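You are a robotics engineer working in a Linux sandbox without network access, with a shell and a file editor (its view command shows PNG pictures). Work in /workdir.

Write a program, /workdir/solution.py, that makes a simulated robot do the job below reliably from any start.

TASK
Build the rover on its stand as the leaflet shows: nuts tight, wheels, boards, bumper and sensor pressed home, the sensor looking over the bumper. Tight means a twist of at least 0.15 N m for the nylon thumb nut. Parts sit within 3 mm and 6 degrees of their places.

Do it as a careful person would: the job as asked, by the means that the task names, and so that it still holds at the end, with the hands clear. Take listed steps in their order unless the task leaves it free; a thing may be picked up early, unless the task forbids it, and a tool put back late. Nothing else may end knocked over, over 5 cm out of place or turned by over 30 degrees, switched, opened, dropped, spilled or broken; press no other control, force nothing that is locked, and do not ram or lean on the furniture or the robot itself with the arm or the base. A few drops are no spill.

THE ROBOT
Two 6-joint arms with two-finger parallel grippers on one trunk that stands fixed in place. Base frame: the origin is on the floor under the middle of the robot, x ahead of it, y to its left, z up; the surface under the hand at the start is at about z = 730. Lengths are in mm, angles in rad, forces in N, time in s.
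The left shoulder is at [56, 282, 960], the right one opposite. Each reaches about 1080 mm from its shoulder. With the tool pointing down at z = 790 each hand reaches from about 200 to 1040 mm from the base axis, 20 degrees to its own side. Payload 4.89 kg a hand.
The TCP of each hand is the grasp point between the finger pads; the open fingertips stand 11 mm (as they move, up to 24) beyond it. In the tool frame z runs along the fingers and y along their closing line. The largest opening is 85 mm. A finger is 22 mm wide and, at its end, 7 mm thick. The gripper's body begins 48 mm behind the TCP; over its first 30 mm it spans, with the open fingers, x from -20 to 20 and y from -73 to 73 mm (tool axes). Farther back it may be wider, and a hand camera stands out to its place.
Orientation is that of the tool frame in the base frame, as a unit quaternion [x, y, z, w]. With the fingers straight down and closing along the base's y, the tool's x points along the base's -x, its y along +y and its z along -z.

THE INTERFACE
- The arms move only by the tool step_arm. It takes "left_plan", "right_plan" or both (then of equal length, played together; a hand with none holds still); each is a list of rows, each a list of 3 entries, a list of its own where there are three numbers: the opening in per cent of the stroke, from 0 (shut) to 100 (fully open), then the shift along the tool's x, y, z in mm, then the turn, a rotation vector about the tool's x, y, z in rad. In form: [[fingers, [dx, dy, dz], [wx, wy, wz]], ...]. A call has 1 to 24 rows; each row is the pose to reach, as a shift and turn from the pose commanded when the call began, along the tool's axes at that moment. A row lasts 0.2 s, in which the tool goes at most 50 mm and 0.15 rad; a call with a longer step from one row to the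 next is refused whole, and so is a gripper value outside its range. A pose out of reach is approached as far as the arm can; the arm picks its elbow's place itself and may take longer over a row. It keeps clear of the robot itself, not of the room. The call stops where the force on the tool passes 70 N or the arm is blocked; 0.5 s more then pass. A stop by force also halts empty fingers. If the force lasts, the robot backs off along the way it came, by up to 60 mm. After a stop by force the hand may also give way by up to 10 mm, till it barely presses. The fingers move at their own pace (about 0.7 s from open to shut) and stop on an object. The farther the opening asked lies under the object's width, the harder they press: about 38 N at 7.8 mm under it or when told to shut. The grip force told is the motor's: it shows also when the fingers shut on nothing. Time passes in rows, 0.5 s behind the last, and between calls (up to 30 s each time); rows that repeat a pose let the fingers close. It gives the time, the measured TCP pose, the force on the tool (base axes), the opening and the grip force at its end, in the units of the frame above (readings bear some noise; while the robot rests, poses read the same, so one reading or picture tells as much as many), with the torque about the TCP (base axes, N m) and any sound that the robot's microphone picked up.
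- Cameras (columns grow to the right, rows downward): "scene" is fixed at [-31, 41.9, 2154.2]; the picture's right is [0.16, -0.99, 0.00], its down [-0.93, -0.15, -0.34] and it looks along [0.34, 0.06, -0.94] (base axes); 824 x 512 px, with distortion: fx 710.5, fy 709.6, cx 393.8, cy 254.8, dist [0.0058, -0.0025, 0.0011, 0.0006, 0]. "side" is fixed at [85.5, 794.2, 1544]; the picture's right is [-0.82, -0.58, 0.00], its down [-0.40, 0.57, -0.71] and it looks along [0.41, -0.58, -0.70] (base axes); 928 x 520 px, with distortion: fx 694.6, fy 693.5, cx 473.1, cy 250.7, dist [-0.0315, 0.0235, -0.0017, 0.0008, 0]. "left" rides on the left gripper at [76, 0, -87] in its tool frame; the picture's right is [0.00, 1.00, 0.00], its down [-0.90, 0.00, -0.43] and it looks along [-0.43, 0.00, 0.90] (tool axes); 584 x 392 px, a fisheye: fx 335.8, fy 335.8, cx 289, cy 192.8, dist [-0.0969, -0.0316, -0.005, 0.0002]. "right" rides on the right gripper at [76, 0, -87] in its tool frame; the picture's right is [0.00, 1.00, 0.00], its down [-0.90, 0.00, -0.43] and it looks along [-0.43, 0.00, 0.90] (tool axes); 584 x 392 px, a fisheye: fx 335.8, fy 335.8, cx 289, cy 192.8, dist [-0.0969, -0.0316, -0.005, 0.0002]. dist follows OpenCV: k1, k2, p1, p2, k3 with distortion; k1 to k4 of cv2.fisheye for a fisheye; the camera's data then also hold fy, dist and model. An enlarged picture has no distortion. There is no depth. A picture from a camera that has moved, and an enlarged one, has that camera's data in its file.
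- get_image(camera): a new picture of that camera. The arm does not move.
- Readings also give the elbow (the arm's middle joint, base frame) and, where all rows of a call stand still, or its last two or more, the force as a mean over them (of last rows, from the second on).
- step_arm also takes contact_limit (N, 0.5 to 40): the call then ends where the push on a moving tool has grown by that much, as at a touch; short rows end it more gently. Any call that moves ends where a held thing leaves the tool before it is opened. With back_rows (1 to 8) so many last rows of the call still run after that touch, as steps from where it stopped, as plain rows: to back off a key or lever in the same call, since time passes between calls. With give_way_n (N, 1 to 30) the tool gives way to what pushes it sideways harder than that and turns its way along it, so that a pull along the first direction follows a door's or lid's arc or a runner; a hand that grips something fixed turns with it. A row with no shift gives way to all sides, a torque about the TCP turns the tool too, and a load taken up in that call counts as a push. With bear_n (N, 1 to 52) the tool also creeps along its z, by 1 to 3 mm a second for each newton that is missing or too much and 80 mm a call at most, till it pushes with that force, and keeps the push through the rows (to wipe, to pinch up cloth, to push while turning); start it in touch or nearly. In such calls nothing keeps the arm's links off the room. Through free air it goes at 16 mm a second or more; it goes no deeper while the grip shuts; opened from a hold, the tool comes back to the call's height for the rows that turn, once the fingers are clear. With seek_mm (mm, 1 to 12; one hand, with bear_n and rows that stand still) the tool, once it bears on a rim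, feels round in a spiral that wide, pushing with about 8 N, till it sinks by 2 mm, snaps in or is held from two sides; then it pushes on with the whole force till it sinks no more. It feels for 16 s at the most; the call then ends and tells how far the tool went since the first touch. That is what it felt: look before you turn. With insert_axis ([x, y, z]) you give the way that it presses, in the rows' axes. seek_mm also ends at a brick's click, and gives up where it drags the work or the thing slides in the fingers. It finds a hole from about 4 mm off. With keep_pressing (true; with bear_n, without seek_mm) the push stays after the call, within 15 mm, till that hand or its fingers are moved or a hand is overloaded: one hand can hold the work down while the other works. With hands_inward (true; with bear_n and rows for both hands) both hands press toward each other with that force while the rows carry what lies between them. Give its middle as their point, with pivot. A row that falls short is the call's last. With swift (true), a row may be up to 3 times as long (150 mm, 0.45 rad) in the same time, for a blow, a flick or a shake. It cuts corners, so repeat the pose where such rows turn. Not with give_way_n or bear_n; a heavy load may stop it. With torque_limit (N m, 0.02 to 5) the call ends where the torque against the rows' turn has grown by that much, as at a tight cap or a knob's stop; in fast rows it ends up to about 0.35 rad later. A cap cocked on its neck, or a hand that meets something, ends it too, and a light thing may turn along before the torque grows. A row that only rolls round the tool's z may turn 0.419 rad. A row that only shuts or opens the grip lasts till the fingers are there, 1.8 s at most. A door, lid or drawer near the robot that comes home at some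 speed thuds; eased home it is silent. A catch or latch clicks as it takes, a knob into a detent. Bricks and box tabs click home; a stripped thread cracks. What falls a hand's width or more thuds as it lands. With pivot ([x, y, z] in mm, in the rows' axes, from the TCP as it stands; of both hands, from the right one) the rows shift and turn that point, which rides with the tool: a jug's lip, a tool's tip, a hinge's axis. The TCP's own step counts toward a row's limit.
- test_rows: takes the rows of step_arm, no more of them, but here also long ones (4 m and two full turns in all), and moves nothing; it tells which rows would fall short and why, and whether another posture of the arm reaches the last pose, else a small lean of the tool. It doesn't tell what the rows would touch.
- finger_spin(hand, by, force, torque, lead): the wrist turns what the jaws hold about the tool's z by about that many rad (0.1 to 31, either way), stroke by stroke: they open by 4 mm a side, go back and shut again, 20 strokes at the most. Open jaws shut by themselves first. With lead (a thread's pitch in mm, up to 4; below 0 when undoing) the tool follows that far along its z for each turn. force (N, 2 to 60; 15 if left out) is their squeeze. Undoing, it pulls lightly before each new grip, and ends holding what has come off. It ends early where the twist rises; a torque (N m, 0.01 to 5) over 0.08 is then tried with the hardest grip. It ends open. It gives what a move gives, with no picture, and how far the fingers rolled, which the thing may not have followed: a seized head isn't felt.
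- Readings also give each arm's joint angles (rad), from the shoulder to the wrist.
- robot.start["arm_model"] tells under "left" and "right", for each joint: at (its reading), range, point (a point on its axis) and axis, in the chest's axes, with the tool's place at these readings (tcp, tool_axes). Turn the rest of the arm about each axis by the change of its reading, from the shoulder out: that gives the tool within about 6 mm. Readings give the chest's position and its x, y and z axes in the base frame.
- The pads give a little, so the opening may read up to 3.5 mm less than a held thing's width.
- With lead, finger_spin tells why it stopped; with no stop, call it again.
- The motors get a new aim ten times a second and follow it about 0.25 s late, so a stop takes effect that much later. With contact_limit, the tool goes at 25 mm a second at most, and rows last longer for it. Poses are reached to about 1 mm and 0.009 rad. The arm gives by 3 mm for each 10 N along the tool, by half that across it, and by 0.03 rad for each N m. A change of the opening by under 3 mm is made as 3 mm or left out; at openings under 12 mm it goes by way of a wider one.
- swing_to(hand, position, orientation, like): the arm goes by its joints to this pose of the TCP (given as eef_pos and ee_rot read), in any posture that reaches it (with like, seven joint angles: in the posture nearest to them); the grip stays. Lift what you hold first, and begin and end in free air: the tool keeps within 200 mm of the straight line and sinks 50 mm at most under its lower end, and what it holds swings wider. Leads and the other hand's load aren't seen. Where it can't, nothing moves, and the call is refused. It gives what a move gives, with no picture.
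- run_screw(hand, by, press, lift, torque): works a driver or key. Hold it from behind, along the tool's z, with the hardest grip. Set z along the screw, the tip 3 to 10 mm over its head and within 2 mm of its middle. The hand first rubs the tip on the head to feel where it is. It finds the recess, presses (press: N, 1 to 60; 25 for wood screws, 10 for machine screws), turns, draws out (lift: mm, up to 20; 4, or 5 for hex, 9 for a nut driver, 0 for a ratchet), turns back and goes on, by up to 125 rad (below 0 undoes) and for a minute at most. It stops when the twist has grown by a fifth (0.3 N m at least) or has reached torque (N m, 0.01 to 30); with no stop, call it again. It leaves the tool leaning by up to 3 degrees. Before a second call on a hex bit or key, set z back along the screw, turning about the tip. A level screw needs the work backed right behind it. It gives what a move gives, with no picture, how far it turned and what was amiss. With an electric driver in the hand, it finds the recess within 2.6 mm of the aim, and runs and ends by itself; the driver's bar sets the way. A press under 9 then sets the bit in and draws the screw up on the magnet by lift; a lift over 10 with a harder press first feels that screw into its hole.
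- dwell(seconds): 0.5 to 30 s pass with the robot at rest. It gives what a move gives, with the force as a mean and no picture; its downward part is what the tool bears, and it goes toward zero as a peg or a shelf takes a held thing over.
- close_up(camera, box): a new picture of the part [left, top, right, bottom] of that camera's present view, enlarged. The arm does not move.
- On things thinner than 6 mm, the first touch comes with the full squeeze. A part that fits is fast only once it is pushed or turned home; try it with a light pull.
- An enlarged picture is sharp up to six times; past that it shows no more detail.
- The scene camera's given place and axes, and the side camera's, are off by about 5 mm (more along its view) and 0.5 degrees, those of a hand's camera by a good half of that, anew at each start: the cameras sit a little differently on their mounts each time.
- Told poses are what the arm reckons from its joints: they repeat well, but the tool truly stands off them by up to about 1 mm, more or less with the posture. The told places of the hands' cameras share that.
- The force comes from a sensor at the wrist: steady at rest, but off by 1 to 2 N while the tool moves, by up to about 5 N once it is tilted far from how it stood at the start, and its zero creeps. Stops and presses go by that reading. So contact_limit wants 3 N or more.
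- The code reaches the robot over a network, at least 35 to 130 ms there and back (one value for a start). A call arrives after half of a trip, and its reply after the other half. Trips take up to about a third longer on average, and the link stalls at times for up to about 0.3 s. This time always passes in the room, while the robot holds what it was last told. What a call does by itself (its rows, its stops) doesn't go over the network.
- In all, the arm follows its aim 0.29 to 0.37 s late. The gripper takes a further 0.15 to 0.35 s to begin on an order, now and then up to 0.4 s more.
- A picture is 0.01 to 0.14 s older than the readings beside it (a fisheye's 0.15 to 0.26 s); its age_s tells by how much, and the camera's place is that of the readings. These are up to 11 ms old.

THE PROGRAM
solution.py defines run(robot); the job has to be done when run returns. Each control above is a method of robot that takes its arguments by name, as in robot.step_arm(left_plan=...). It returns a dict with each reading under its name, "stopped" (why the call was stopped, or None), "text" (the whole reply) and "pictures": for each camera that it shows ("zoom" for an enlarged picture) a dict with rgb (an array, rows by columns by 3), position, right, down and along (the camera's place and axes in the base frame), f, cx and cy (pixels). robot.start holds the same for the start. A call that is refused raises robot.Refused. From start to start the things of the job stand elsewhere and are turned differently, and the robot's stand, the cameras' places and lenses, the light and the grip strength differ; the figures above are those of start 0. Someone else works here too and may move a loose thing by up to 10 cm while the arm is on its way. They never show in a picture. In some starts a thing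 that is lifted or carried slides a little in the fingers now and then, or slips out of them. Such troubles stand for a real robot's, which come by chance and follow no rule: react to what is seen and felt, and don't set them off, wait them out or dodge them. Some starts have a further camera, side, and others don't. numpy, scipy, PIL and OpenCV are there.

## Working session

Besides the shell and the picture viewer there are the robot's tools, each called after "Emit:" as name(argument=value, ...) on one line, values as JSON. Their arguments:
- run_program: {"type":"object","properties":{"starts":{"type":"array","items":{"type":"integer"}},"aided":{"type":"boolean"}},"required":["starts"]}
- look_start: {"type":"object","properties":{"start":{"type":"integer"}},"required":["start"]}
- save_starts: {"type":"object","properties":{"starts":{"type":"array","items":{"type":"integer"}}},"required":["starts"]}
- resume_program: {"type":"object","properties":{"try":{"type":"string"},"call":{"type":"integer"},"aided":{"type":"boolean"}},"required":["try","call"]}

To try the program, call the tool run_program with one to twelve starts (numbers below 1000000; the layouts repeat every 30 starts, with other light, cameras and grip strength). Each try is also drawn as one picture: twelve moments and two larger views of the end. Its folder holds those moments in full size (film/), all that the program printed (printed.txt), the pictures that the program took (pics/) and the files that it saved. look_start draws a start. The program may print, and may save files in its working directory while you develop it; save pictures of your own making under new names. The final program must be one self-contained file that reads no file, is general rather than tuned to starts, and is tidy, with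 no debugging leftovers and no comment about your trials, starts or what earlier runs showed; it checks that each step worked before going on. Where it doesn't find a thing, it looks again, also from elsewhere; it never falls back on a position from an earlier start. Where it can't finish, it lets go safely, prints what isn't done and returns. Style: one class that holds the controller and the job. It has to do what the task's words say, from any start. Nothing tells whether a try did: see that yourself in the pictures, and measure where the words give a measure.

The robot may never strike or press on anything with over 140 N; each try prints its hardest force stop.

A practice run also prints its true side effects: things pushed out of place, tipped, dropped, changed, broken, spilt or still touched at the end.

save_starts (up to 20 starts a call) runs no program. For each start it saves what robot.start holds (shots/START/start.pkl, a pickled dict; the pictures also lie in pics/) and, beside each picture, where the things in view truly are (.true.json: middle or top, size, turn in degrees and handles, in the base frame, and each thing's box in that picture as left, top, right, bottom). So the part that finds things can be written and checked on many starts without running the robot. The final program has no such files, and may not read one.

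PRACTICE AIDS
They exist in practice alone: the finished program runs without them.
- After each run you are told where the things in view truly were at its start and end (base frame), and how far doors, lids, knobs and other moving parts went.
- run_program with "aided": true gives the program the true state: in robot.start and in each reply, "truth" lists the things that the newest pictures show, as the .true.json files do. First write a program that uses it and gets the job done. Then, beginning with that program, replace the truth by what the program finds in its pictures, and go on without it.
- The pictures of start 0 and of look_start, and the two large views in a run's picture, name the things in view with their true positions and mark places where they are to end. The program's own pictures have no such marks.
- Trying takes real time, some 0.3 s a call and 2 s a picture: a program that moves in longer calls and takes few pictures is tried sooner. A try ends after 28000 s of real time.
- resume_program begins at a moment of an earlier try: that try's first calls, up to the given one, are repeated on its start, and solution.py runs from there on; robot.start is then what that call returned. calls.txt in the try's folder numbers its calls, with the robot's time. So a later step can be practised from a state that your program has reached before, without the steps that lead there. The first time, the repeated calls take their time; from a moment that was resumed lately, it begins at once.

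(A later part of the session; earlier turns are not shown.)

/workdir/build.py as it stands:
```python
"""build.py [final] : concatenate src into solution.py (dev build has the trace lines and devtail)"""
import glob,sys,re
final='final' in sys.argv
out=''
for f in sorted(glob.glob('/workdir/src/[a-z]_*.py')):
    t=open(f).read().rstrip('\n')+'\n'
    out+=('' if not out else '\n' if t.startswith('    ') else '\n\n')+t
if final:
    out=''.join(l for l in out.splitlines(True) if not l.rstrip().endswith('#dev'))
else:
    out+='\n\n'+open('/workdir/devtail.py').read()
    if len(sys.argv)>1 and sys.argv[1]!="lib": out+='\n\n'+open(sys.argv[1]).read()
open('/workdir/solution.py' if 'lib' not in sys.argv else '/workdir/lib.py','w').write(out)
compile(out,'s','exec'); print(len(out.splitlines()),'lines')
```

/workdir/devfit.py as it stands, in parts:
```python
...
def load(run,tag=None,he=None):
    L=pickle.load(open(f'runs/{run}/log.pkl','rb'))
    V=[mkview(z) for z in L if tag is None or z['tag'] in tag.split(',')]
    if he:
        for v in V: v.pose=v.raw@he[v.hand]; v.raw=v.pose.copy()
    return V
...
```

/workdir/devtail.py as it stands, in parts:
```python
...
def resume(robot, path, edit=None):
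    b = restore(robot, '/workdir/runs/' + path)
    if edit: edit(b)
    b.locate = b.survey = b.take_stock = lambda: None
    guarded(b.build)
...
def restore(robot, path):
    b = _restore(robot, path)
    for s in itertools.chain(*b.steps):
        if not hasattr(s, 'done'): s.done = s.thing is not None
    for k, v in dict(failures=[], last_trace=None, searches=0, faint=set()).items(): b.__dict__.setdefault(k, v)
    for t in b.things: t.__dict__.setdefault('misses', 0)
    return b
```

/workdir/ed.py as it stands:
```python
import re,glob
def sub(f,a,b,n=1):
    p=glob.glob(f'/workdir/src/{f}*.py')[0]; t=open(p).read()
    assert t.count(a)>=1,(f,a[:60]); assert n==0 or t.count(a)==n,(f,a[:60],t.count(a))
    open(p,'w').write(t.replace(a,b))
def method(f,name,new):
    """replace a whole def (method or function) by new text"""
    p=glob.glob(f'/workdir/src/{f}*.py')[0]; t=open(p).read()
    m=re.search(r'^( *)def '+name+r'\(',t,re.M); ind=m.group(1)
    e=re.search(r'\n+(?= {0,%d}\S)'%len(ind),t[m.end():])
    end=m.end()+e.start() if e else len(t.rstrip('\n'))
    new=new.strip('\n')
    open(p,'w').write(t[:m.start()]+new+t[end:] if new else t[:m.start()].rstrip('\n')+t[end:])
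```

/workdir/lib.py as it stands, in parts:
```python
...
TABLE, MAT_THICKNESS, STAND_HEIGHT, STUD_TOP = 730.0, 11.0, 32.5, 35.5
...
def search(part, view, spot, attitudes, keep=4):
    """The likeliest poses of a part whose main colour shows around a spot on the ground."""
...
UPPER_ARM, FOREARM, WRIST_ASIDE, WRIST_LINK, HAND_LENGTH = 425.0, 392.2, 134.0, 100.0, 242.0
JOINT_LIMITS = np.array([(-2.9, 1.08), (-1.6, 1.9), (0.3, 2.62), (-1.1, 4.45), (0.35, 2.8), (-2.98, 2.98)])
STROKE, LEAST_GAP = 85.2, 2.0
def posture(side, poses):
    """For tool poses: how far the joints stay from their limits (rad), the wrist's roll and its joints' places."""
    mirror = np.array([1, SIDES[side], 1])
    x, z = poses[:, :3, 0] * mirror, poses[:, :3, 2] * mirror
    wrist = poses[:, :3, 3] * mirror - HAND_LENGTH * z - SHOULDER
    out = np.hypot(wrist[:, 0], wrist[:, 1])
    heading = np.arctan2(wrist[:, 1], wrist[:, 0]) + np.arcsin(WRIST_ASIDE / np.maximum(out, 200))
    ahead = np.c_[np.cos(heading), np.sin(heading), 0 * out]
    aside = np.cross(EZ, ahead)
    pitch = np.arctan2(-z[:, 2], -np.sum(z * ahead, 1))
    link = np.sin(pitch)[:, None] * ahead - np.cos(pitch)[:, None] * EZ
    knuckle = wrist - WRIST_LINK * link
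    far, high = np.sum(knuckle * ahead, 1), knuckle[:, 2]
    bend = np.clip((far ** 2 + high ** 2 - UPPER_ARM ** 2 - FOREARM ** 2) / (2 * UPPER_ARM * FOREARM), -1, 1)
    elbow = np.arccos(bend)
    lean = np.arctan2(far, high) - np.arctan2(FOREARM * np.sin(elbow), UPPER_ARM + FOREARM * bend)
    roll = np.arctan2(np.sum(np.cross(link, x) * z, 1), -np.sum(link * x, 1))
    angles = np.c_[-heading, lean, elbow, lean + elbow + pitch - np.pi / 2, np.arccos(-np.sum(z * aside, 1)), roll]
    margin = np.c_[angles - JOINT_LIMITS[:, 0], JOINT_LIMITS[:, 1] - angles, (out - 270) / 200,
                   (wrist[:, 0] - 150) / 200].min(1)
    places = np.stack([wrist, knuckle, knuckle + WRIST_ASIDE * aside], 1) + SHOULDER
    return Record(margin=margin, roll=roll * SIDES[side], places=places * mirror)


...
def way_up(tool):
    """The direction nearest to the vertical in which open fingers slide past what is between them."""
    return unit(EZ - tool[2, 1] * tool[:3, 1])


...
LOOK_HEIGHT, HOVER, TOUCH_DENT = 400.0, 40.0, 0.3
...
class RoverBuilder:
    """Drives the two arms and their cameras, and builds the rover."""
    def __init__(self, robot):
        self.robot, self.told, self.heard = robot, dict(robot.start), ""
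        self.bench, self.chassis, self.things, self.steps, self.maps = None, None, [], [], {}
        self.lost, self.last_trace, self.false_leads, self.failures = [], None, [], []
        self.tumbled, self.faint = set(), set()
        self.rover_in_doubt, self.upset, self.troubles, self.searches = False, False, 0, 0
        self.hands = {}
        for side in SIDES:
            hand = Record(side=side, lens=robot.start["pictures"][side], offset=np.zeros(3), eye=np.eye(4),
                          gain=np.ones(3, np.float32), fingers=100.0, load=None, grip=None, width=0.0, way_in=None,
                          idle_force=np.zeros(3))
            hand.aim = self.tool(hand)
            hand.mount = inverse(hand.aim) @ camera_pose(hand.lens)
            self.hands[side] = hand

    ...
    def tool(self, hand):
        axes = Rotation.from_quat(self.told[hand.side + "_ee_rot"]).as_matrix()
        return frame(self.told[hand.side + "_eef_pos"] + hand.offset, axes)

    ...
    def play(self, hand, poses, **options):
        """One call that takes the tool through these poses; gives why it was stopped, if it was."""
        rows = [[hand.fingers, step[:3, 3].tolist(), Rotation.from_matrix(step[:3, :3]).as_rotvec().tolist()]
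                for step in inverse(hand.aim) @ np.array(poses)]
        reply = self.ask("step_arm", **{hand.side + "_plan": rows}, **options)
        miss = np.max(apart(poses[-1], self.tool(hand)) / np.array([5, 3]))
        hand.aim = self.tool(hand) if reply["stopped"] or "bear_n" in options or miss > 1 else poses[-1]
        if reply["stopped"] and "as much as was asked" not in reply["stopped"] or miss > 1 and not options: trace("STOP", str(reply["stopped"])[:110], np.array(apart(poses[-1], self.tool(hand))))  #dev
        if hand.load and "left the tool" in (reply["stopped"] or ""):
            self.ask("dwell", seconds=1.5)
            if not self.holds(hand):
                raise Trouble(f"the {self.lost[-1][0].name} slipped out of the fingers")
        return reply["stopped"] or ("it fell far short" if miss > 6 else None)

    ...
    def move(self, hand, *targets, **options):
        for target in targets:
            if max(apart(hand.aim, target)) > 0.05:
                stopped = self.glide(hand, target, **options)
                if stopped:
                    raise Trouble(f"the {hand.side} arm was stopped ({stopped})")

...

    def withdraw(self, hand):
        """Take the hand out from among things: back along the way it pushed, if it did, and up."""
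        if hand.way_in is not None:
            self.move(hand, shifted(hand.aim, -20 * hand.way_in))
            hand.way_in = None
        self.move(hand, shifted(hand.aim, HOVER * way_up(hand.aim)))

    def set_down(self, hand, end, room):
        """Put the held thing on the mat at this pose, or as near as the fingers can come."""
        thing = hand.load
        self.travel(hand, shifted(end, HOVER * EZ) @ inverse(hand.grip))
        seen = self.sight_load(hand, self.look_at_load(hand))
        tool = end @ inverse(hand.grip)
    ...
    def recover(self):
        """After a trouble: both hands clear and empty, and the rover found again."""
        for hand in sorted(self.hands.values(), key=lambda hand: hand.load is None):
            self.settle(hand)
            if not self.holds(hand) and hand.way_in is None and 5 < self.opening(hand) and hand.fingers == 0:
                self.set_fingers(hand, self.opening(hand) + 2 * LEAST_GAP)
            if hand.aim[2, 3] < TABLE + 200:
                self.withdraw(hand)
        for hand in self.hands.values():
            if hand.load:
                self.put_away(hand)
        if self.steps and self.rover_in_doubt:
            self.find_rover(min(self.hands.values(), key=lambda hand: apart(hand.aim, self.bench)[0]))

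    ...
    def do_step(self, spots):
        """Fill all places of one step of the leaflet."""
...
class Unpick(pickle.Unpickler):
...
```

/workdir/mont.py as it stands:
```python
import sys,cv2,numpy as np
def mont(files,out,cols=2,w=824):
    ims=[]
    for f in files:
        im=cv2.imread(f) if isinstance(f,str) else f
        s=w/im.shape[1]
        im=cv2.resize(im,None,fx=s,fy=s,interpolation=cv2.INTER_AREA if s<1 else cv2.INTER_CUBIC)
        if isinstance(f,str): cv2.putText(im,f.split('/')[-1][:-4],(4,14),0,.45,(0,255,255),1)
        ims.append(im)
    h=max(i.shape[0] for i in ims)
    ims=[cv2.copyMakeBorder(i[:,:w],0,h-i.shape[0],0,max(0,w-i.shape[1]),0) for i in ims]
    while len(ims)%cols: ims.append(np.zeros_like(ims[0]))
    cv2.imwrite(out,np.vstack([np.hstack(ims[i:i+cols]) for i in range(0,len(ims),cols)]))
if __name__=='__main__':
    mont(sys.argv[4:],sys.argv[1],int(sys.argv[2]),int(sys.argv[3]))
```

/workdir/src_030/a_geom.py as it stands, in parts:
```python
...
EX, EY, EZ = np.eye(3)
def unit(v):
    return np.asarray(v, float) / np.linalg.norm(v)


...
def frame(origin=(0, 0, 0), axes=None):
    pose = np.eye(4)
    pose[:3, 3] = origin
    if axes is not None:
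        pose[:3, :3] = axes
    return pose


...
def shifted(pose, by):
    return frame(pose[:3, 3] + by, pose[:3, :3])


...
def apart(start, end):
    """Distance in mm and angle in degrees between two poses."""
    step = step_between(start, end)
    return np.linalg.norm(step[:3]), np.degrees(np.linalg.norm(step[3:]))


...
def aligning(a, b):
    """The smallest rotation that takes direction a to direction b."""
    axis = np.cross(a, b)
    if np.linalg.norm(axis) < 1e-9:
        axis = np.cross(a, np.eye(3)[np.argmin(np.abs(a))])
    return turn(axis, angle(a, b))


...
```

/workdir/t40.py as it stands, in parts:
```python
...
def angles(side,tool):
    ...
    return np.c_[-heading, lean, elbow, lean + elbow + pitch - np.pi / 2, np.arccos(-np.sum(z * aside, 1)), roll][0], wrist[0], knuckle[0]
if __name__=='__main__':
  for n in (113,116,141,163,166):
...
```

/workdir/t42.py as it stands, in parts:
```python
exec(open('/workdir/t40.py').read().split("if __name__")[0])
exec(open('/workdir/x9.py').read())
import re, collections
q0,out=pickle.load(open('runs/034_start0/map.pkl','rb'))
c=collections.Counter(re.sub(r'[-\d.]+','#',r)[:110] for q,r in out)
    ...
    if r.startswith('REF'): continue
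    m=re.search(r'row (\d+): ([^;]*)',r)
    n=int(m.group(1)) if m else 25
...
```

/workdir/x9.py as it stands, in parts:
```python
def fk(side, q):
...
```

```bash
cd /workdir && cat > t43.py <<'EOF'
import pickle,numpy as np,cv2
bad,good=pickle.load(open('bg.pkl','rb'))
R={3:(-1.2,4.6),4:(0.3,2.9),5:(-3.1,3.1)}
ims=[]
for i,j in ((3,4),(3,5),(4,5)):
    im=np.full((440,440,3),255,np.uint8); k=12-i-j
    P=lambda q:(int(20+400*(q[i]-R[i][0])/(R[i][1]-R[i][0])),int(420-400*(q[j]-R[j][0])/(R[j][1]-R[j][0])))
    for q in good: im[P(q)[::-1]]=190
    for q in bad:
        c=cv2.applyColorMap(np.uint8([[255*(q[k]-R[k][0])/(R[k][1]-R[k][0])]]),cv2.COLORMAP_JET)[0,0].tolist(); cv2.circle(im,P(q),2,c,-1)
    for v in range(-3,5):
        q=np.zeros(6); q[i]=v; q[j]=v
        cv2.putText(im,str(v),(P(q)[0]-3,436),0,0.4,(0,0,0)); cv2.putText(im,str(v),(2,P(q)[1]+3),0,0.4,(0,0,0))
    cv2.putText(im,f'x q{i+1} y q{j+1}',(150,14),0,0.5,(0,0,0)); ims.append(im)
cv2.imwrite('v/a.png',np.hstack(ims))
EOF
python3 t43.py
```

```text
(no output)
```

View /workdir/v/a.png

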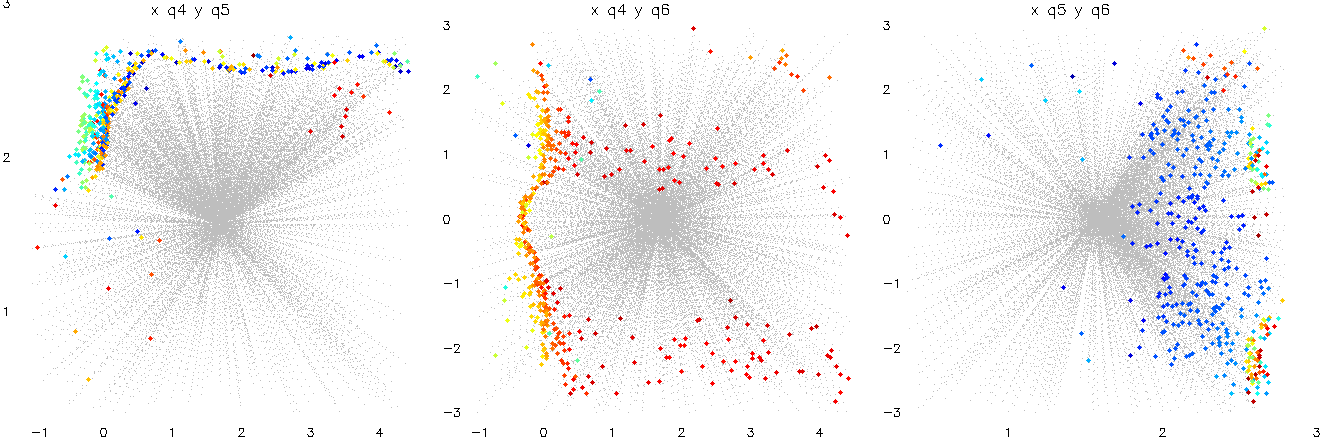

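```bash
cd /workdir && cat > t44.py <<'EOF'
exec(open('/workdir/t40.py').read().split("if __name__")[0])
exec(open('/workdir/x9.py').read())
import glob,re
bad,good=pickle.load(open('bg.pkl','rb'))
def marg(q): return np.minimum(2.52-q[...,4], np.maximum(q[...,3]-0.2-1.3*np.maximum(0,q[...,4]-2.2), 1.7-q[...,4]))
q0,out=pickle.load(open('runs/034_start0/map.pkl','rb')); S=np.linspace(0,1,25)[1:]
for q,r in out:
    m=re.search(r'row (\d+): ([^;]*)',r)
    if m and 'body' in m.group(2):
        p=q0+(q-q0)*S[int(m.group(1))-1]
        if marg(p)>0: t=fk('left',p); print(p,round(marg(p),2),t[:3,3].round(),t[:3,2], r[r.index('short by'):][:28])
rows=[]
for f in glob.glob('/workdir/runs/03[0-2]_*/views/*.pkl'):
    d=Record(**Unpick(open(f,'rb')).load()); q=angles(d.side,d.tool)[0]; rows.append((marg(q),f[14:-4],d.side,q,d.why))
rows.sort(key=lambda r:r[0]); print(len(rows))
for r in rows[:25]: print(round(r[0],2),*r[1:])
Q=np.array([r[3] for r in rows]); print(np.percentile(Q,[0,0.1,1,50,99,99.9,100],axis=0))
EOF
python3 t44.py
```

```text
[-0.26  0.2   2.13  3.69  2.48  2.23] 0.04 [ 561.  612. 1171.] [ 0.38  0.92 -0.13] short by 5.0 mm and 1.204 ra
[-0.29  0.2   2.26  0.7   0.83  2.17] 0.87 [ 275.  174. 1008.] [-0.5  -0.85  0.14] short by 3.0 mm and 1.972 ra
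[-0.27  0.2   2.07  0.08  1.16  2.4 ] 0.54 [ 262.  236. 1172.] [-0.61 -0.58  0.53] short by 6.0 mm and 2.059 ra
[-0.28  0.2   2.03  3.48  2.15  2.62] 0.37 [ 655.  591. 1168.] [ 0.61  0.74 -0.26] short by 3.0 mm and 1.274 ra
[-0.26  0.2   1.85  3.78  2.4   2.01] 0.12 [ 608.  611. 1320.] [0.46 0.88 0.1 ] short by 5.0 mm and 1.134 ra
[-0.29  0.2   1.91 -0.94  1.42  2.22] 0.28 [ 396.  344. 1405.] [-0.04 -0.17  0.99] short by 26.0 mm and 5.393 r
[-0.29  0.2   1.69  3.01  2.18  2.51] 0.34 [ 710.  619. 1257.] [ 0.55  0.76 -0.36] short by 3.0 mm and 1.239 ra
[-0.29  0.2   2.11  3.52  2.27  2.41] 0.25 [ 610.  608. 1139.] [ 0.5   0.82 -0.27] short by 3.0 mm and 1.309 ra
[-0.28  0.2   2.13 -0.21  0.56  1.16] 1.14 [ 359.  154. 1155.] [-0.05 -0.9   0.44] short by 2.0 mm and 1.274 ra
[-0.28  0.2   2.24  0.47  2.36 -2.42] 0.07 [ 185.  496. 1050.] [-0.82  0.5   0.27] short by 6.0 mm and 3.194 ra
[-0.29  0.2   2.03  3.6   2.43  2.26] 0.09 [ 591.  631. 1205.] [ 0.39  0.91 -0.13] short by 4.0 mm and 1.222 ra
[-0.29  0.2   1.9   3.46  2.21  2.5 ] 0.31 [ 664.  612. 1234.] [ 0.58  0.8  -0.17] short by 4.0 mm and 1.309 ra
[-0.26  0.2   1.97  3.36  2.41  2.35] 0.11 [ 625.  617. 1189.] [ 0.41  0.88 -0.25] short by 4.0 mm and 1.239 ra
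[-0.26  0.2   2.14  0.1   1.48 -1.76] 0.22 [ 212.  298. 1176.] [-0.73 -0.29  0.62] short by 15.0 mm and 0.122 r
[-0.29  0.2   1.78  0.63  2.45 -2.68] 0.07 [ 347.  561. 1089.] [-0.82  0.56 -0.14] short by 3.0 mm and 1.466 ra
[-0.3   0.2   2.15  0.51  1.53 -2.17] 0.31 [ 201.  312. 1070.] [-0.91 -0.33  0.27] short by 6.0 mm and 0.052 ra
[-0.29  0.2   2.25  4.16  2.3   2.2 ] 0.22 [ 530.  590. 1197.] [0.51 0.85 0.1 ] short by 5.0 mm and 1.204 ra
[-0.3   0.2   2.29  0.71  1.24  1.85] 0.51 [ 196.  240. 1014.] [-0.79 -0.58  0.2 ] short by 12.0 mm and 0.105 r
[-0.28  0.2   1.91 -0.68  1.7   2.43] 0.0 [ 324.  386. 1367.] [-0.37  0.03  0.93] short by 16.0 mm and 0.087 r
[-0.27  0.2   2.04 -0.4   0.87  1.31] 0.83 [ 344.  197. 1248.] [-0.19 -0.72  0.67] short by 5.0 mm and 1.728 ra
[-0.3   0.2   2.3   3.54  2.32  2.54] 0.2 [ 552.  604. 1060.] [ 0.41  0.84 -0.37] short by 3.0 mm and 1.187 ra
[-0.28  0.2   2.19  0.56  1.49  0.94] 0.36 [ 191.  297. 1054.] [-0.9  -0.34  0.26] short by 12.0 mm and 0.07 ra
[-0.27  0.2   2.15  3.43  2.45  2.44] 0.07 [ 572.  615. 1115.] [ 0.34  0.89 -0.3 ] short by 4.0 mm and 1.187 ra
[-0.27  0.2   2.17 -0.55  1.36 -1.04] 0.34 [ 308.  298. 1304.] [-0.16 -0.25  0.95] short by 29.0 mm and 0.175 r
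[-0.29  0.2   2.27  0.82  1.46  2.  ] 0.62 [184. 290. 990.] [-0.92 -0.39  0.08] short by 16.0 mm and 0.122 r
5024
-0.1 031_start45/views/0168 left [ 0.8   0.58  2.41  2.95  2.62 -1.53] approach
-0.06 031_start51/views/0224 right [ 0.72  1.39  0.39  1.45  2.58 -1.19] approach
-0.05 032_start59/views/0166 left [ 0.18  0.75  1.96  2.95  2.57 -1.79] approach
-0.02 032_start65/views/0169 left [ 0.2   0.88  1.41  1.79  2.54 -0.98] approach
0.02 030_start42/views/0138 left [ 0.34  0.9   1.34  1.67  2.5  -0.9 ] approach
0.03 030_start36/views/0165 right [ 1.14  1.21  0.71  1.31  2.49 -0.85] approach
0.04 030_start43/views/0137 left [ 0.68  0.67  1.82  1.87  2.48 -0.84] approach
0.04 030_start43/views/0114 left [ 0.3   0.82  1.67  2.63  2.48 -1.57] approach
0.06 030_start42/views/0116 left [ 0.62  0.68  1.79  1.8   2.46 -0.77] approach
0.18 031_start50/views/0594 left [ 0.42  0.92  1.85  3.57  2.34 -2.54] look_at_load
0.18 032_start58/views/0208 left [ 0.12  0.83  1.43  1.46  2.34 -0.59] look_at_load
0.18 030_start42/views/0197 left [ 0.61  0.55  1.99  2.2   2.34 -0.74] approach
0.19 031_start50/views/0166 right [ 0.94  1.08  1.39  3.28  2.33 -2.56] approach
0.21 030_start41/views/0166 left [ 0.29  0.54  1.98  2.24  2.31 -1.18] look_at_load
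0.22 031_start52/views/0238 left [ 0.29  0.75  1.6   1.51  2.3  -0.54] approach
0.22 031_start49/views/0169 left [ 0.2   0.58  1.93  1.68  2.3  -0.55] approach
0.22 030_start43/views/0216 left [ 0.69  0.86  1.36  1.4   2.3  -0.55] look_at_load
0.23 030_start36/views/0109 left [ 0.12  0.72  1.64  1.52  2.29 -0.53] approach
0.24 032_start66/views/0109 left [ 0.12  0.73  1.63  1.51  2.28 -0.52] approach
0.24 032_start65/views/0200 left [ 0.2   0.79  1.52  1.45  2.28 -0.51] look_at_load
0.32 032_start58/views/0142 left [ 0.1   0.99  1.04  2.06  2.2  -1.46] inspect
0.33 031_start51/views/0162 left [ 0.32  1.16  0.75  0.99  2.19 -0.41] look_at_load
0.34 030_start37/views/0583 right [ 1.14  0.84  1.25  2.04  2.18 -1.16] approach
0.34 030_start37/views/0601 right [1.14 0.83 1.26 2.06 2.18 1.5 ] approach
0.34 030_start37/views/0468 right [ 1.14  0.84  1.25  2.04  2.18 -1.17] approach
[[-0.92 -0.51  0.37  0.17  0.51 -2.96]
 [-0.74 -0.36  0.43  0.91  0.51 -2.83]
 [-0.52 -0.18  0.65  1.29  0.53 -2.59]
 [ 0.27  0.55  1.61  2.09  1.57  0.26]
 [ 0.84  1.11  2.38  3.28  2.08  2.39]
 [ 1.14  1.21  2.57  3.58  2.49  2.64]
 [ 1.14  1.39  2.63  4.38  2.62  2.74]]
```

```bash
cd /workdir && cp -r src src_032 && cat > e55.py <<'EOF'
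from ed import *
sub('e','(-1.1, 4.45), (0.35, 2.8)','(-1.1, 4.45), (0.35, 2.5)')
sub('e','''    margin = np.c_[angles - JOINT_LIMITS[:, 0], JOINT_LIMITS[:, 1] - angles, (out - 270) / 200,
''','''    off_forearm = np.maximum(angles[:, 3] - 0.5, 1.7 - angles[:, 4])
    margin = np.c_[angles - JOINT_LIMITS[:, 0], JOINT_LIMITS[:, 1] - angles, off_forearm, (out - 270) / 200,
''')
sub('g','''                          idle_force=np.zeros(3))''','''                          cramped=False, idle_force=np.zeros(3))''')
sub('g','''        miss = np.max(apart(poses[-1], self.tool(hand)) / np.array([5, 3]))
''','''        miss = np.max(apart(poses[-1], self.tool(hand)) / np.array([5, 3]))
        hand.cramped = "out of reach" in reply["text"]
''')
method('k','withdraw','''    def withdraw(self, hand):
        """Take the hand out from among things: back along the way it pushed, if it did, and up.

        An arm that is at a limit of its reach also turns its fingers a little more downward.
        """
        if hand.way_in is not None:
            back, hand.way_in = -20 * hand.way_in, None
            self.move(hand, shifted(hand.aim, back))
        along = hand.aim[:3, 2]
        axes = aligning(along, unit(along - 0.25 * hand.cramped * EZ)) @ hand.aim[:3, :3]
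        self.move(hand, frame(hand.aim[:3, 3] + HOVER * way_up(hand.aim), axes))
''')
sub('l','''            if hand.aim[2, 3] < TABLE + 200:
                self.withdraw(hand)
''','''            if hand.cramped or hand.aim[2, 3] < TABLE + 200:
                self.withdraw(hand)
''')
EOF
python3 e55.py; grep -n "def aligning" -A8 src/a_geom.py; grep -n "def unit" -A3 src/a_geom.py
sed -i "s/    for t in b.things: t.__dict__.setdefault('misses', 0)/    for t in b.things: t.__dict__.setdefault('misses', 0)\n    for h in b.hands.values(): h.__dict__.setdefault('cramped', False)/" devtail.py
cat > x11.py <<'EOF'
def run(robot):
    def edit(b):
        b.hands['left'].cramped = True
        b.assemble = lambda: [b.do_step(s) for s in b.steps[:2]]
    resume(robot, '032_start59/ck/0167.pkl', edit)
EOF
python3 build.py x11.py; grep -n "hand.way_in" src/*.py | cut -c1-150
```

```text
77:def aligning(a, b):
78-    """The smallest rotation that takes direction a to direction b."""
79-    axis = np.cross(a, b)
80-    if np.linalg.norm(axis) < 1e-9:
81-        axis = np.cross(a, np.eye(3)[np.argmin(np.abs(a))])
82-    return turn(axis, angle(a, b))
83-
84-
85-# ---------------------------------------------------------------- solids
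30:def unit(v):
31-    return np.asarray(v, float) / np.linalg.norm(v)
32-
33-
2557 lines
src/k_handle.py:156:        if hand.way_in is not None:
src/k_handle.py:157:            back, hand.way_in = -20 * hand.way_in, None
src/k_handle.py:223:        hand.way_in = -EZ
src/k_handle.py:246:            hand.way_in = push_of(spot)
src/k_handle.py:247:            sideways, twist = np.linalg.norm(np.cross(off[:3], hand.way_in)), np.degrees(np.linalg.norm(off[3:]))
src/k_handle.py:278:        hand.way_in = push
src/k_handle.py:329:        hand.way_in = None
src/l_job.py:89:        self.rover_in_doubt, hand.way_in = True, way
src/l_job.py:123:            if not self.holds(hand) and hand.way_in is None and 5 < self.opening(hand) and hand.fingers == 0:
```

```bash
cd /workdir && python3 - <<'EOF'
from ed import *
sub('k','''            back, hand.way_in = -20 * hand.way_in, None
            self.move(hand, shifted(hand.aim, back))
''','''            self.move(hand, shifted(hand.aim, -20 * hand.way_in))
            hand.way_in = None
''')
EOF
python3 build.py x11.py
```

```text
2557 lines
```

Emit:
resume_program(try="032_start59", call=167)

```text
start 59: the program ran to its end; ended at 385 s after 3 calls; force stops 0; side effects: none; picture: runs/035_start59/film.png
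truly, at the start (base frame, mm): battery pack middle [513.0, -124.0, 751.0], turned 114.0 degrees; gear motor middle [687.0, 476.0, 754.0], turned 20.0 degrees; gear motor middle [648.0, 404.0, 757.0], turned -18.0 degrees; gear motor middle [398.0, 441.0, 757.0], turned -68.0 degrees; gear motor middle [556.0, 417.0, 757.0], turned -27.0 degrees; top deck middle [558.0, 290.0, 749.0], turned -92.0 degrees; head servo middle [349.0, -2.0, 758.0], turned -149.0 degrees; rover wheel middle [412.0, -66.0, 751.0], turned -78.0 degrees; rover wheel middle [388.0, -242.0, 751.0], turned -58.0 degrees; rover wheel middle [603.0, -42.0, 751.0], turned 97.0 degrees; rover wheel middle [494.0, -229.0, 751.0], turned 92.0 degrees; nylon thumb nut middle [387.0, 376.0, 748.0], turned -64.0 degrees; nylon thumb nut middle [573.0, 202.0, 748.0], turned 150.0 degrees; drive controller middle [576.0, -217.0, 748.0], turned -47.0 degrees; motor driver board middle [649.0, -230.0, 752.0], turned -68.0 degrees; remote receiver middle [705.0, -217.0, 739.0], turned 174.0 degrees
truly, at the end (base frame, mm): battery pack middle [538.0, 84.0, 784.0], turned -90.0 degrees; gear motor middle [581.0, 136.0, 785.0], turned 180.0 degrees; gear motor middle [648.0, 404.0, 757.0], turned -18.0 degrees; gear motor middle [398.0, 441.0, 757.0], turned -68.0 degrees; gear motor middle [496.0, 32.0, 785.0], turned 0.0 degrees; top deck middle [558.0, 290.0, 749.0], turned -92.0 degrees; head servo middle [349.0, -2.0, 758.0], turned -149.0 degrees; rover wheel middle [412.0, -66.0, 751.0], turned -78.0 degrees; rover wheel middle [388.0, -242.0, 751.0], turned -58.0 degrees; rover wheel middle [603.0, -42.0, 751.0], turned 97.0 degrees; rover wheel middle [494.0, -229.0, 751.0], turned 92.0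 degrees; nylon thumb nut middle [387.0, 376.0, 748.0], turned -64.0 degrees; nylon thumb nut middle [573.0, 202.0, 748.0], turned 150.0 degrees; drive controller middle [576.0, -217.0, 748.0], turned -47.0 degrees; motor driver board middle [649.0, -230.0, 752.0], turned -68.0 degrees; remote receiver middle [705.0, -217.0, 739.0], turned 174.0 degrees
Traceback (most recent call last):
  File "solution.py", line 2533, in guarded
    try: f()
         ~^^
  File "solution.py", line 2463, in build
    checkpoint(self, "survey")  #dev
    ~~~~~~~~~~^^^^^^^^^^^^^^^^
  File "solution.py", line 2513, in checkpoint
    with open(f'ck/{DEV.calls:04d}.pkl', 'wb') as f: Pick(f).dump(state)
                                                     ~~~~~~~~~~~~^^^^^^^
AttributeError: Can't get local object 'run.<locals>.edit.<locals>.<lambda>'
```

```bash
cd /workdir && cat > x11.py <<'EOF'
def run(robot):
    def edit(b):
        b.hands['left'].cramped = True
    RoverBuilder.assemble = lambda b: [b.do_step(s) for s in b.steps[:2]]
    resume(robot, '032_start59/ck/0167.pkl', edit)
EOF
python3 build.py x11.py
```

```text
2557 lines
```

Emit:
resume_program(try="032_start59", call=167)

```text
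start 59: the program ran to its end; ended at 568 s after 88 calls; force stops 0; side effects: none; picture: runs/036_start59/film.png
truly, at the start (base frame, mm): battery pack middle [513.0, -124.0, 751.0], turned 114.0 degrees; gear motor middle [687.0, 476.0, 754.0], turned 20.0 degrees; gear motor middle [648.0, 404.0, 757.0], turned -18.0 degrees; gear motor middle [398.0, 441.0, 757.0], turned -68.0 degrees; gear motor middle [556.0, 417.0, 757.0], turned -27.0 degrees; top deck middle [558.0, 290.0, 749.0], turned -92.0 degrees; head servo middle [349.0, -2.0, 758.0], turned -149.0 degrees; rover wheel middle [412.0, -66.0, 751.0], turned -78.0 degrees; rover wheel middle [388.0, -242.0, 751.0], turned -58.0 degrees; rover wheel middle [603.0, -42.0, 751.0], turned 97.0 degrees; rover wheel middle [494.0, -229.0, 751.0], turned 92.0 degrees; nylon thumb nut middle [387.0, 376.0, 748.0], turned -64.0 degrees; nylon thumb nut middle [573.0, 202.0, 748.0], turned 150.0 degrees; drive controller middle [576.0, -217.0, 748.0], turned -47.0 degrees; motor driver board middle [649.0, -230.0, 752.0], turned -68.0 degrees; remote receiver middle [705.0, -217.0, 739.0], turned 174.0 degrees
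truly, at the end (base frame, mm): battery pack middle [538.0, 84.0, 784.0], turned -90.0 degrees; gear motor middle [581.0, 136.0, 785.0], turned 180.0 degrees; gear motor middle [496.0, 137.0, 785.0], turned 0.0 degrees; gear motor middle [582.0, 31.0, 785.0], turned 180.0 degrees; gear motor middle [496.0, 32.0, 785.0], turned 0.0 degrees; top deck middle [558.0, 290.0, 749.0], turned -92.0 degrees; head servo middle [349.0, -2.0, 758.0], turned -149.0 degrees; rover wheel middle [412.0, -66.0, 751.0], turned -78.0 degrees; rover wheel middle [388.0, -242.0, 751.0], turned -58.0 degrees; rover wheel middle [603.0, -42.0, 751.0], turned 97.0 degrees; rover wheel middle [494.0, -229.0, 751.0], turned 92.0 degrees; nylon thumb nut middle [387.0, 376.0, 748.0], turned -64.0 degrees; nylon thumb nut middle [573.0, 202.0, 748.0], turned 150.0 degrees; drive controller middle [576.0, -217.0, 748.0], turned -47.0 degrees; motor driver board middle [649.0, -230.0, 752.0], turned -68.0 degrees; remote receiver middle [705.0, -217.0, 739.0], turned 174.0 degrees
Not done: wheel, wheel, wheel, wheel, deck, nut, nut, controller, receiver, motor driver, servo, sensor, bumper
```

```bash
cd /workdir && grep -E "PLAN|STOP|TROUBLE|check " runs/036_start59/trace.txt | cut -c1-200; for s in 56 62; do echo == $s; grep -n -B7 -A4 TROUBLE runs/032_start$s/trace.txt | cut -c1-190; done
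```

```text
[173 401] PLAN motor left cost 2.98 w 64.00 room 4.00 at [648. 405. 758.] z [ 0.16  0.47 -0.87] tip [ 0.   -0.26  9.05] shift 4.00 [552. 416. 752.] [-0.87  0.   -0.5 ]
[192 441] PLAN motor left cost 0.54 w 19.00 room 4.00 at [569. 416. 752.] z [ 0.  0. -1.] tip [5.5 4.  9.5] spot 4.00 [495. 122. 785.] [ 0. -0. -1.]
[212 474] check motor [0.95 0.9  0.9 ] [ 0.03 -0.18  0.01  0.02  0.   -0.03]
[215 484] PLAN motor left cost 5.13 w 22.00 room 4.00 at [398. 441. 758.] z [-0.19  0.46 -0.87] tip [8.06 0.   6.33] shift 4.00 [464. 416. 741.] [-0.25 -0.43 -0.87]
[232 520] PLAN motor left cost 3.76 w 64.00 room 4.00 at [464. 417. 758.] z [-0.75  0.44 -0.5 ] tip [ 0.    4.43 12.06] spot 2.00 [581.  48. 786.] [ 0.01  0.5  -0.87]
[254 562] check motor [0.99 0.96 0.96] [ 0.21 -0.33 -0.15  0.01  0.04 -0.13]
== 56
303-[715 1570] in 7.24 [ 0.15 -0.05 -7.24  0.39 -0.1  -0.09] [ 0.1  0.  -0.5]
304-[716 1573] sought 7 1.64 [-0.05 -0.05 -1.64  0.39  0.01 -0.09] [-1.2 -0.9  6.3]
305-[717 1575] pressed 18  0.30 [-3.5 -2.3 18.4]
306-[718 1578] pressed 23 snap 1.30 [-4.  -2.6 22.7]
307-[721 1582] CHECKPOINT move cpu 249 wall 2482
308-[722 1587] STOP None [5.62 0.5 ]
309-[730 1596] reconsider motor driver [0.31 0.17 0.23 0.34 0.3  0.39 0.34 0.37 0.41] [ -27. -168. -121.   11. -111.   37.   17.   14.   47.] [-1.71 -1.13  9.39 -6.44  1.5  -2.15] tilt 25.75
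310:[730 1596] TROUBLE what looked like the motor driver is something else 
311-[730 1596] CHECKPOINT move cpu 253 wall 2497
312-[733 1602] CHECKPOINT move cpu 253 wall 2500
313-[757 1630] CHECKPOINT move cpu 255 wall 2530
314-[857 1740] SHUNT [ -0. -40.  -0.] right 1 0.85
== 62
9-[60 116] cal [0.77 0.8  0.74 0.72 0.77 0.74] [ 0.   -0.07  0.01 -0.02  0.   -0.04] [638.84 -64.75 773.56] [0.49 0.35 0.19 0.18 0.19 0.26]
10-[60 116] cal [0.78 0.82 0.76 0.74 0.79 0.77] [ 0.34 -1.44  0.07 -0.43 -0.11 -0.09] [638.84 -64.77 773.62] [0.19 0.08 0.13 0.09 0.24 0.22]
11-[65 155] cal [0.78 0.82 0.76 0.74 0.8  0.77] [ 0.03 -0.02 -0.05 -0.01 -0.01 -0.  ] [638.83 -64.78 773.67] [0.16 0.08 0.1  0.07 0.22 0.19]
12-[77 166] stock [] [('cha', 0.0)]
13-[77 166] CHECKPOINT survey cpu 88 wall 463
14-[80 199] PLAN battery right cost 0.20 w 38.00 room 4.00 at [ 572. -204.  751.] z [ 0.  0. -1.] tip [0.  0.  8.2] spot 4.00 [638. -65. 773.] [ 0. -0. -1.]
15-[83 209] hover battery 0.00 0.01 [ 0.28 -1.35 -0.   -0.    0.   -0.48]
16:[83 209] TROUBLE the battery isn't where it was 
17-[83 209] CHECKPOINT move cpu 96 wall 508
18-[86 213] CHECKPOINT move cpu 96 wall 510
19-[89 220] gone battery 0.00
20-[89 220] found battery 0.87 [ 604.75 -290.96  750.77] up [-0. -0.  1.]
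21:[89 220] TROUBLE the battery has been moved 
22-[89 220] CHECKPOINT move cpu 99 wall 526
23-[91 223] CHECKPOINT move cpu 99 wall 527
24-[94 228] PLAN battery right cost 0.42 w 72.00 room 4.00 at [ 605. -291.  751.] z [ 0.  0. -1.] tip [ 0.  -0.   8.2] spot 4.00 [638. -65. 773.] [ 0.  0. -1.]
25-[97 235] hover battery 0.90 0.99 [ 0.06 -0.46 -0.   -0.    0.    0.01]
--
341-[809 1829] STOP None [8.15 1.47]
342-[812 1832] rover 0.93 [ 0.04  0.44 -0.22  0.    0.01  0.23]
343-[812 1832] check receiver [0.21 0.29 0.45] [ 1.43  3.68  0.29 -1.07  0.19 -2.77]
344-[816 1837] rover 0.98 [-0.06 -0.11  0.01  0.   -0.   -0.  ]
345-[816 1837] check receiver [0.26 0.28 0.38] [ 1.14  3.97 -0.57 -0.47  3.69 -3.02]
346-[820 1842] rover 0.93 [ 0.02  0.19  0.32  0.   -0.01  0.07]
347-[820 1842] check receiver [0.29 0.3  0.37] [ 0.15  4.78 -1.63  2.72  8.11 -1.34]
348:[820 1842] TROUBLE the receiver isn't home 
349-[820 1842] CHECKPOINT move cpu 340 wall 2886
350-[822 1845] CHECKPOINT move cpu 340 wall 2888
351-[825 1848] found receiver 0.58 [690.87 -85.21 811.67] up [-0.03 -0.9  -0.43]
352-[825 1848] CHECKPOINT move cpu 342 wall 2893
--
362-[862 1915] hover receiver 0.70 0.86 [-0.02  0.06 -0.57 -0.    0.02  0.05]
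363-[864 1920] gripped 40.00 40.00 39.90 [-0.4, 0.6, 0.3]
364-[868 1927] load 0.80 0 2 [ 0.46 -0.5  -0.06  0.03  0.02 -0.25]
365-[872 1934] offered 0.99 [ 0.14 -1.31  0.08  0.03 -0.13 -0.2 ]
366-[874 1938] gripped 24.10 24.00 39.70 [-0.1, 2.5, 3.3]
367-[879 1948] step_arm {} {'stopped': 'stopped in row 11 (left hand): the held thing left the tool; the commanded pose is now the measured one', 'heard': 'thud', 'stopped in row 11 (left ha
368-[879 1951] STOP stopped in row 11 (left hand): the held thing left the tool; the commanded pose is now the measured one [48.2  13.56]
369:[880 1953] TROUBLE the receiver slipped out of the fingers 
370-[880 1953] CHECKPOINT move cpu 357 wall 2978
371-[883 1956] CHECKPOINT move cpu 357 wall 2980
372-[886 1960] found receiver 0.64 [551.83  75.42 749.  ] up [-0.06 -0.67  0.74]
373-[886 1960] CHECKPOINT move cpu 358 wall 2983
--
409-[967 2107] load 0.83 1 2 [-0.41  0.52 -0.68  0.    0.29 -0.06]
410-[972 2116] CHECKPOINT move cpu 382 wall 3115
411-[981 2130] reconsider servo [0.68 0.34 0.55 0.55 0.68 0.68] [136. -10.  88.  88. 136. 136.] [-0.19  0.11  0.27  0.32  0.05  0.47] tilt 0.00
412-[981 2130] PLAN servo right cost 0.28 w 12.00 room 4.00 at [ 652. -268.  758.] z [ 0.  0. -1.] tip [-0.   0.  15.5] spot 4.00 [604. -66. 799.] [-0.  0. -1.]
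413-[984 2135] hover servo 0.70 0.92 [-0.09  0.14 -0.   -0.   -0.   -0.28]
414-[986 2140] gripped 11.80 12.00 40.20 [-0.5, 0.2, 0.3]
415-[987 2142] STOP stopped in row 4 (right hand): the held thing left the tool; the commanded pose is now the measured one [0.78 0.33]
416:[988 2144] TROUBLE the servo slipped out of the fingers 
417-[988 2144] CHECKPOINT move cpu 386 wall 3134
418-[991 2148] CHECKPOINT move cpu 386 wall 3136
419-[994 2151] found servo 0.57 [ 651.56 -267.48  758.22] up [0. 0. 1.]
420-[994 2151] CHECKPOINT move cpu 388 wall 3141
```

```bash
cd /workdir && sed -n 308,345p runs/032_start56/trace.txt | cut -c1-200; grep -n "stock" runs/032_start56/trace.txt | cut -c1-200; ls runs/032_start56/views | awk -F. '$1>=720 && $1<=900' | tr '\n' ' '; cat sv.py
```

```text
[722 1587] STOP None [5.62 0.5 ]
[730 1596] reconsider motor driver [0.31 0.17 0.23 0.34 0.3  0.39 0.34 0.37 0.41] [ -27. -168. -121.   11. -111.   37.   17.   14.   47.] [-1.71 -1.13  9.39 -6.44  1.5  -2.15] tilt 25.75
[730 1596] TROUBLE what looked like the motor driver is something else 
[730 1596] CHECKPOINT move cpu 253 wall 2497
[733 1602] CHECKPOINT move cpu 253 wall 2500
[757 1630] CHECKPOINT move cpu 255 wall 2530
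[857 1740] SHUNT [ -0. -40.  -0.] right 1 0.85
[860 1754] shunted [0.4, -7.9, 0.6]
[869 1769] rover 0.93 [-0.24 -0.08  0.34 -0.   -0.02  0.02]
[869 1769] CHECKPOINT move cpu 270 wall 2670
[875 1778] found motor driver 0.68 [ 728.37 -353.01  742.91] up [0.46 0.01 0.89]
[875 1778] CHECKPOINT move cpu 271 wall 2677
[884 1790] reconsider motor driver [0.68 0.32 0.46 0.34 0.46 0.33 0.56 0.36 0.28] [190.  -0.  80. -84.  79. -17. 123.  20.  -8.] [-0.02  1.62  3.03  0.83  0.32 -0.18] tilt 28.36
[884 1790] PLAN motor driver right cost 2.96 w 18.00 room 4.00 at [ 728. -352.  747.] z [-0.32  0.35 -0.88] tip [ 2.  -0.  11.8] spot 4.00 [639.  56. 800.] [-0. -0. -1.]
[887 1795] hover motor driver 0.71 0.96 [ 0.01  0.01 -0.86 -0.04  0.01  0.04]
[889 1800] gripped 18.10 18.00 32.50 [0.1, -0.8, 1.5]
[895 1811] load 0.89 0 2 [ 0.72 -0.47  0.07  0.01 -0.01 -0.11]
[895 1811] rover 0.92 [ 0.04  0.22 -0.2   0.    0.   -0.11]
[895 1811] off [  0.19  -0.31 -27.2   -0.01   0.18  -0.42]
[898 1815] load 0.91 0 2 [-0.19  0.18  0.05  0.   -0.01 -0.04]
[898 1815] rover 0.95 [ 0.07 -0.1   0.06 -0.01  0.   -0.  ]
[898 1815] off [  0.    -0.52 -13.29  -0.01   0.18   0.02]
[900 1819] in 7.99 [ 0.   -0.22 -7.99  0.23 -0.07  0.02] [-0.4  0.4 -0.2]
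[901 1821] sought 7 3.09 [ 0.4  -0.02 -3.09 -0.1  -0.06  0.02] [-0.1  3.7  0.4]
[902 1824] pressed 18 snap 2.20 [-3.3  1.8 17.3]
[905 1828] CHECKPOINT move cpu 275 wall 2727
[915 1846] reconsider servo [0.68 0.26 0.55 0.68 0.55 0.68 0.55] [138. -20.  91. 138.  91. 138.  91.] [ 0.07  0.33  0.   -0.   -0.    0.35] tilt 0.00
[915 1846] PLAN servo left cost 0.28 w 12.00 room 4.00 at [452.  87. 759.] z [ 0. -0. -1.] tip [-0.   0.  15.5] spot 4.00 [552.  32. 800.] [-0. -0. -1.]
[918 1851] hover servo 0.73 0.86 [-0.   -0.02 -0.   -0.   -0.   -0.19]
[920 1856] gripped 12.40 12.00 33.80 [-0.1, -0.2, 0.5]
[925 1863] load 0.72 0 2 [ 0.68  1.11  0.06  0.08 -0.02 -0.28]
[925 1863] rover 0.96 [ 0.49  0.03 -0.18  0.   -0.01  0.03]
[925 1863] off [ -0.58  -0.19 -32.42  -0.16  -0.14  -0.06]
[928 1867] load 0.81 0 2 [-0.2   0.11  0.02  0.07 -0.   -0.27]
[928 1867] rover 0.93 [ 0.01 -0.14 -0.18  0.   -0.01 -0.02]
[928 1867] off [ -0.62  -0.4  -18.48  -0.16  -0.22  -0.34]
[930 1873] in 0.38 [-0.22  0.   -0.38  0.26  0.17 -0.02] [ 0.3 -0.3  0.7]
[931 1875] pressed 8  0.20 [-1.6  0.8  7.6]
12:[77 168] stock [] [('cha', 0.0), ('mot', 0.6), ('mot', 0.53)]
0724.pkl 0727.pkl 0730.pkl 0736.pkl 0739.pkl 0742.pkl 0745.pkl 0748.pkl 0749.pkl 0752.pkl 0753.pkl 0756.pkl 0757.pkl 0760.pkl 0761.pkl 0764.pkl 0765.pkl 0768.pkl 0769.pkl 0773.pkl 0774.pkl 0777.pkl 0778.pkl 0781.pkl 0782.pkl 0785.pkl 0786.pkl 0789.pkl 0790.pkl 0793.pkl 0794.pkl 0798.pkl 0799.pkl 0802.pkl 0803.pkl 0806.pkl 0807.pkl 0810.pkl 0811.pkl 0814.pkl 0815.pkl 0818.pkl 0819.pkl 0823.pkl 0824.pkl 0827.pkl 0828.pkl 0831.pkl 0832.pkl 0835.pkl 0836.pkl 0839.pkl 0840.pkl 0843.pkl 0844.pkl 0848.pkl 0849.pkl 0852.pkl 0853.pkl 0856.pkl 0857.pkl 0866.pkl 0869.pkl 0872.pkl 0875.pkl 0878.pkl 0881.pkl 0884.pkl 0887.pkl 0895.pkl 0898.pkl """sv.py run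 call[,call..] [cols] [size]: overlay of the things known at the NEXT view (or same with 's') on stored views"""
import sys,glob,os
exec(open('/workdir/lib.py').read())
from mont import mont
def overlay(v,items,g=1.4,s=1.0,col=(0,255,255)):
    im=cv2.resize((255*(v.rgb[:,:,::-1]/255.)**(1/g)).astype(np.uint8),None,fx=s,fy=s,interpolation=cv2.INTER_CUBIC)
    for b,p in items:
        i=seen_edges(b,p,v,[(bb,pp) for bb,pp in items if bb is not b or pp is not p])
        for q in project(v,place(p,b.points[i])): cv2.circle(im,tuple(int(x) for x in ((q+.5)*s-.5)*16),int(16*max(1,s*.7)),col,-1,cv2.LINE_AA,4)
    return im
def rundir(r): return sorted(glob.glob(f'/workdir/runs/{r}*'))[0]
if __name__=='__main__':
    d=rundir(sys.argv[1]); files=sorted(glob.glob(d+'/views/*.pkl')); ns=[int(os.path.basename(f)[:4]) for f in files]
    ims=[]; size=int(sys.argv[4]) if len(sys.argv)>4 else 584
    want=[]
    for a in sys.argv[2].split(','):
        mode=a.lstrip('0123456789-'); a=a[:len(a)-len(mode)]
        lo,hi=(map(int,a.split('-')) if '-' in a else (int(a),int(a)))
        want+=[(n,mode) for n in ns if lo<=n<=hi]
    for n,mode in want:
        k=ns.index(n); v=load_view(files[k]); w=v
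        if 'n' in mode and k+1<len(files): w=load_view(files[k+1])
        if 'c' in mode: w=Record(things=Unpick(open([f for f in sorted(glob.glob(d+'/ck/*')) if int(f[-8:-4])>=n][0],'rb')).load()['things'],load=None)
        items=[] if 'r' in mode else [(t.part.body,t.pose) for t in w.things]+([(w.load.part.body,v.tool@w.grip)] if w.load and v.load else [])
        im=overlay(v,items,s=max(1,size/584)); cv2.putText(im,f'{n} {v.why} {v.side}',(4,16),0,.6,(0,0,255),2); ims.append(im)
    mont(ims,'/workdir/v/a.png',min(len(ims),int(sys.argv[3]) if len(sys.argv)>3 else 3),size)
```

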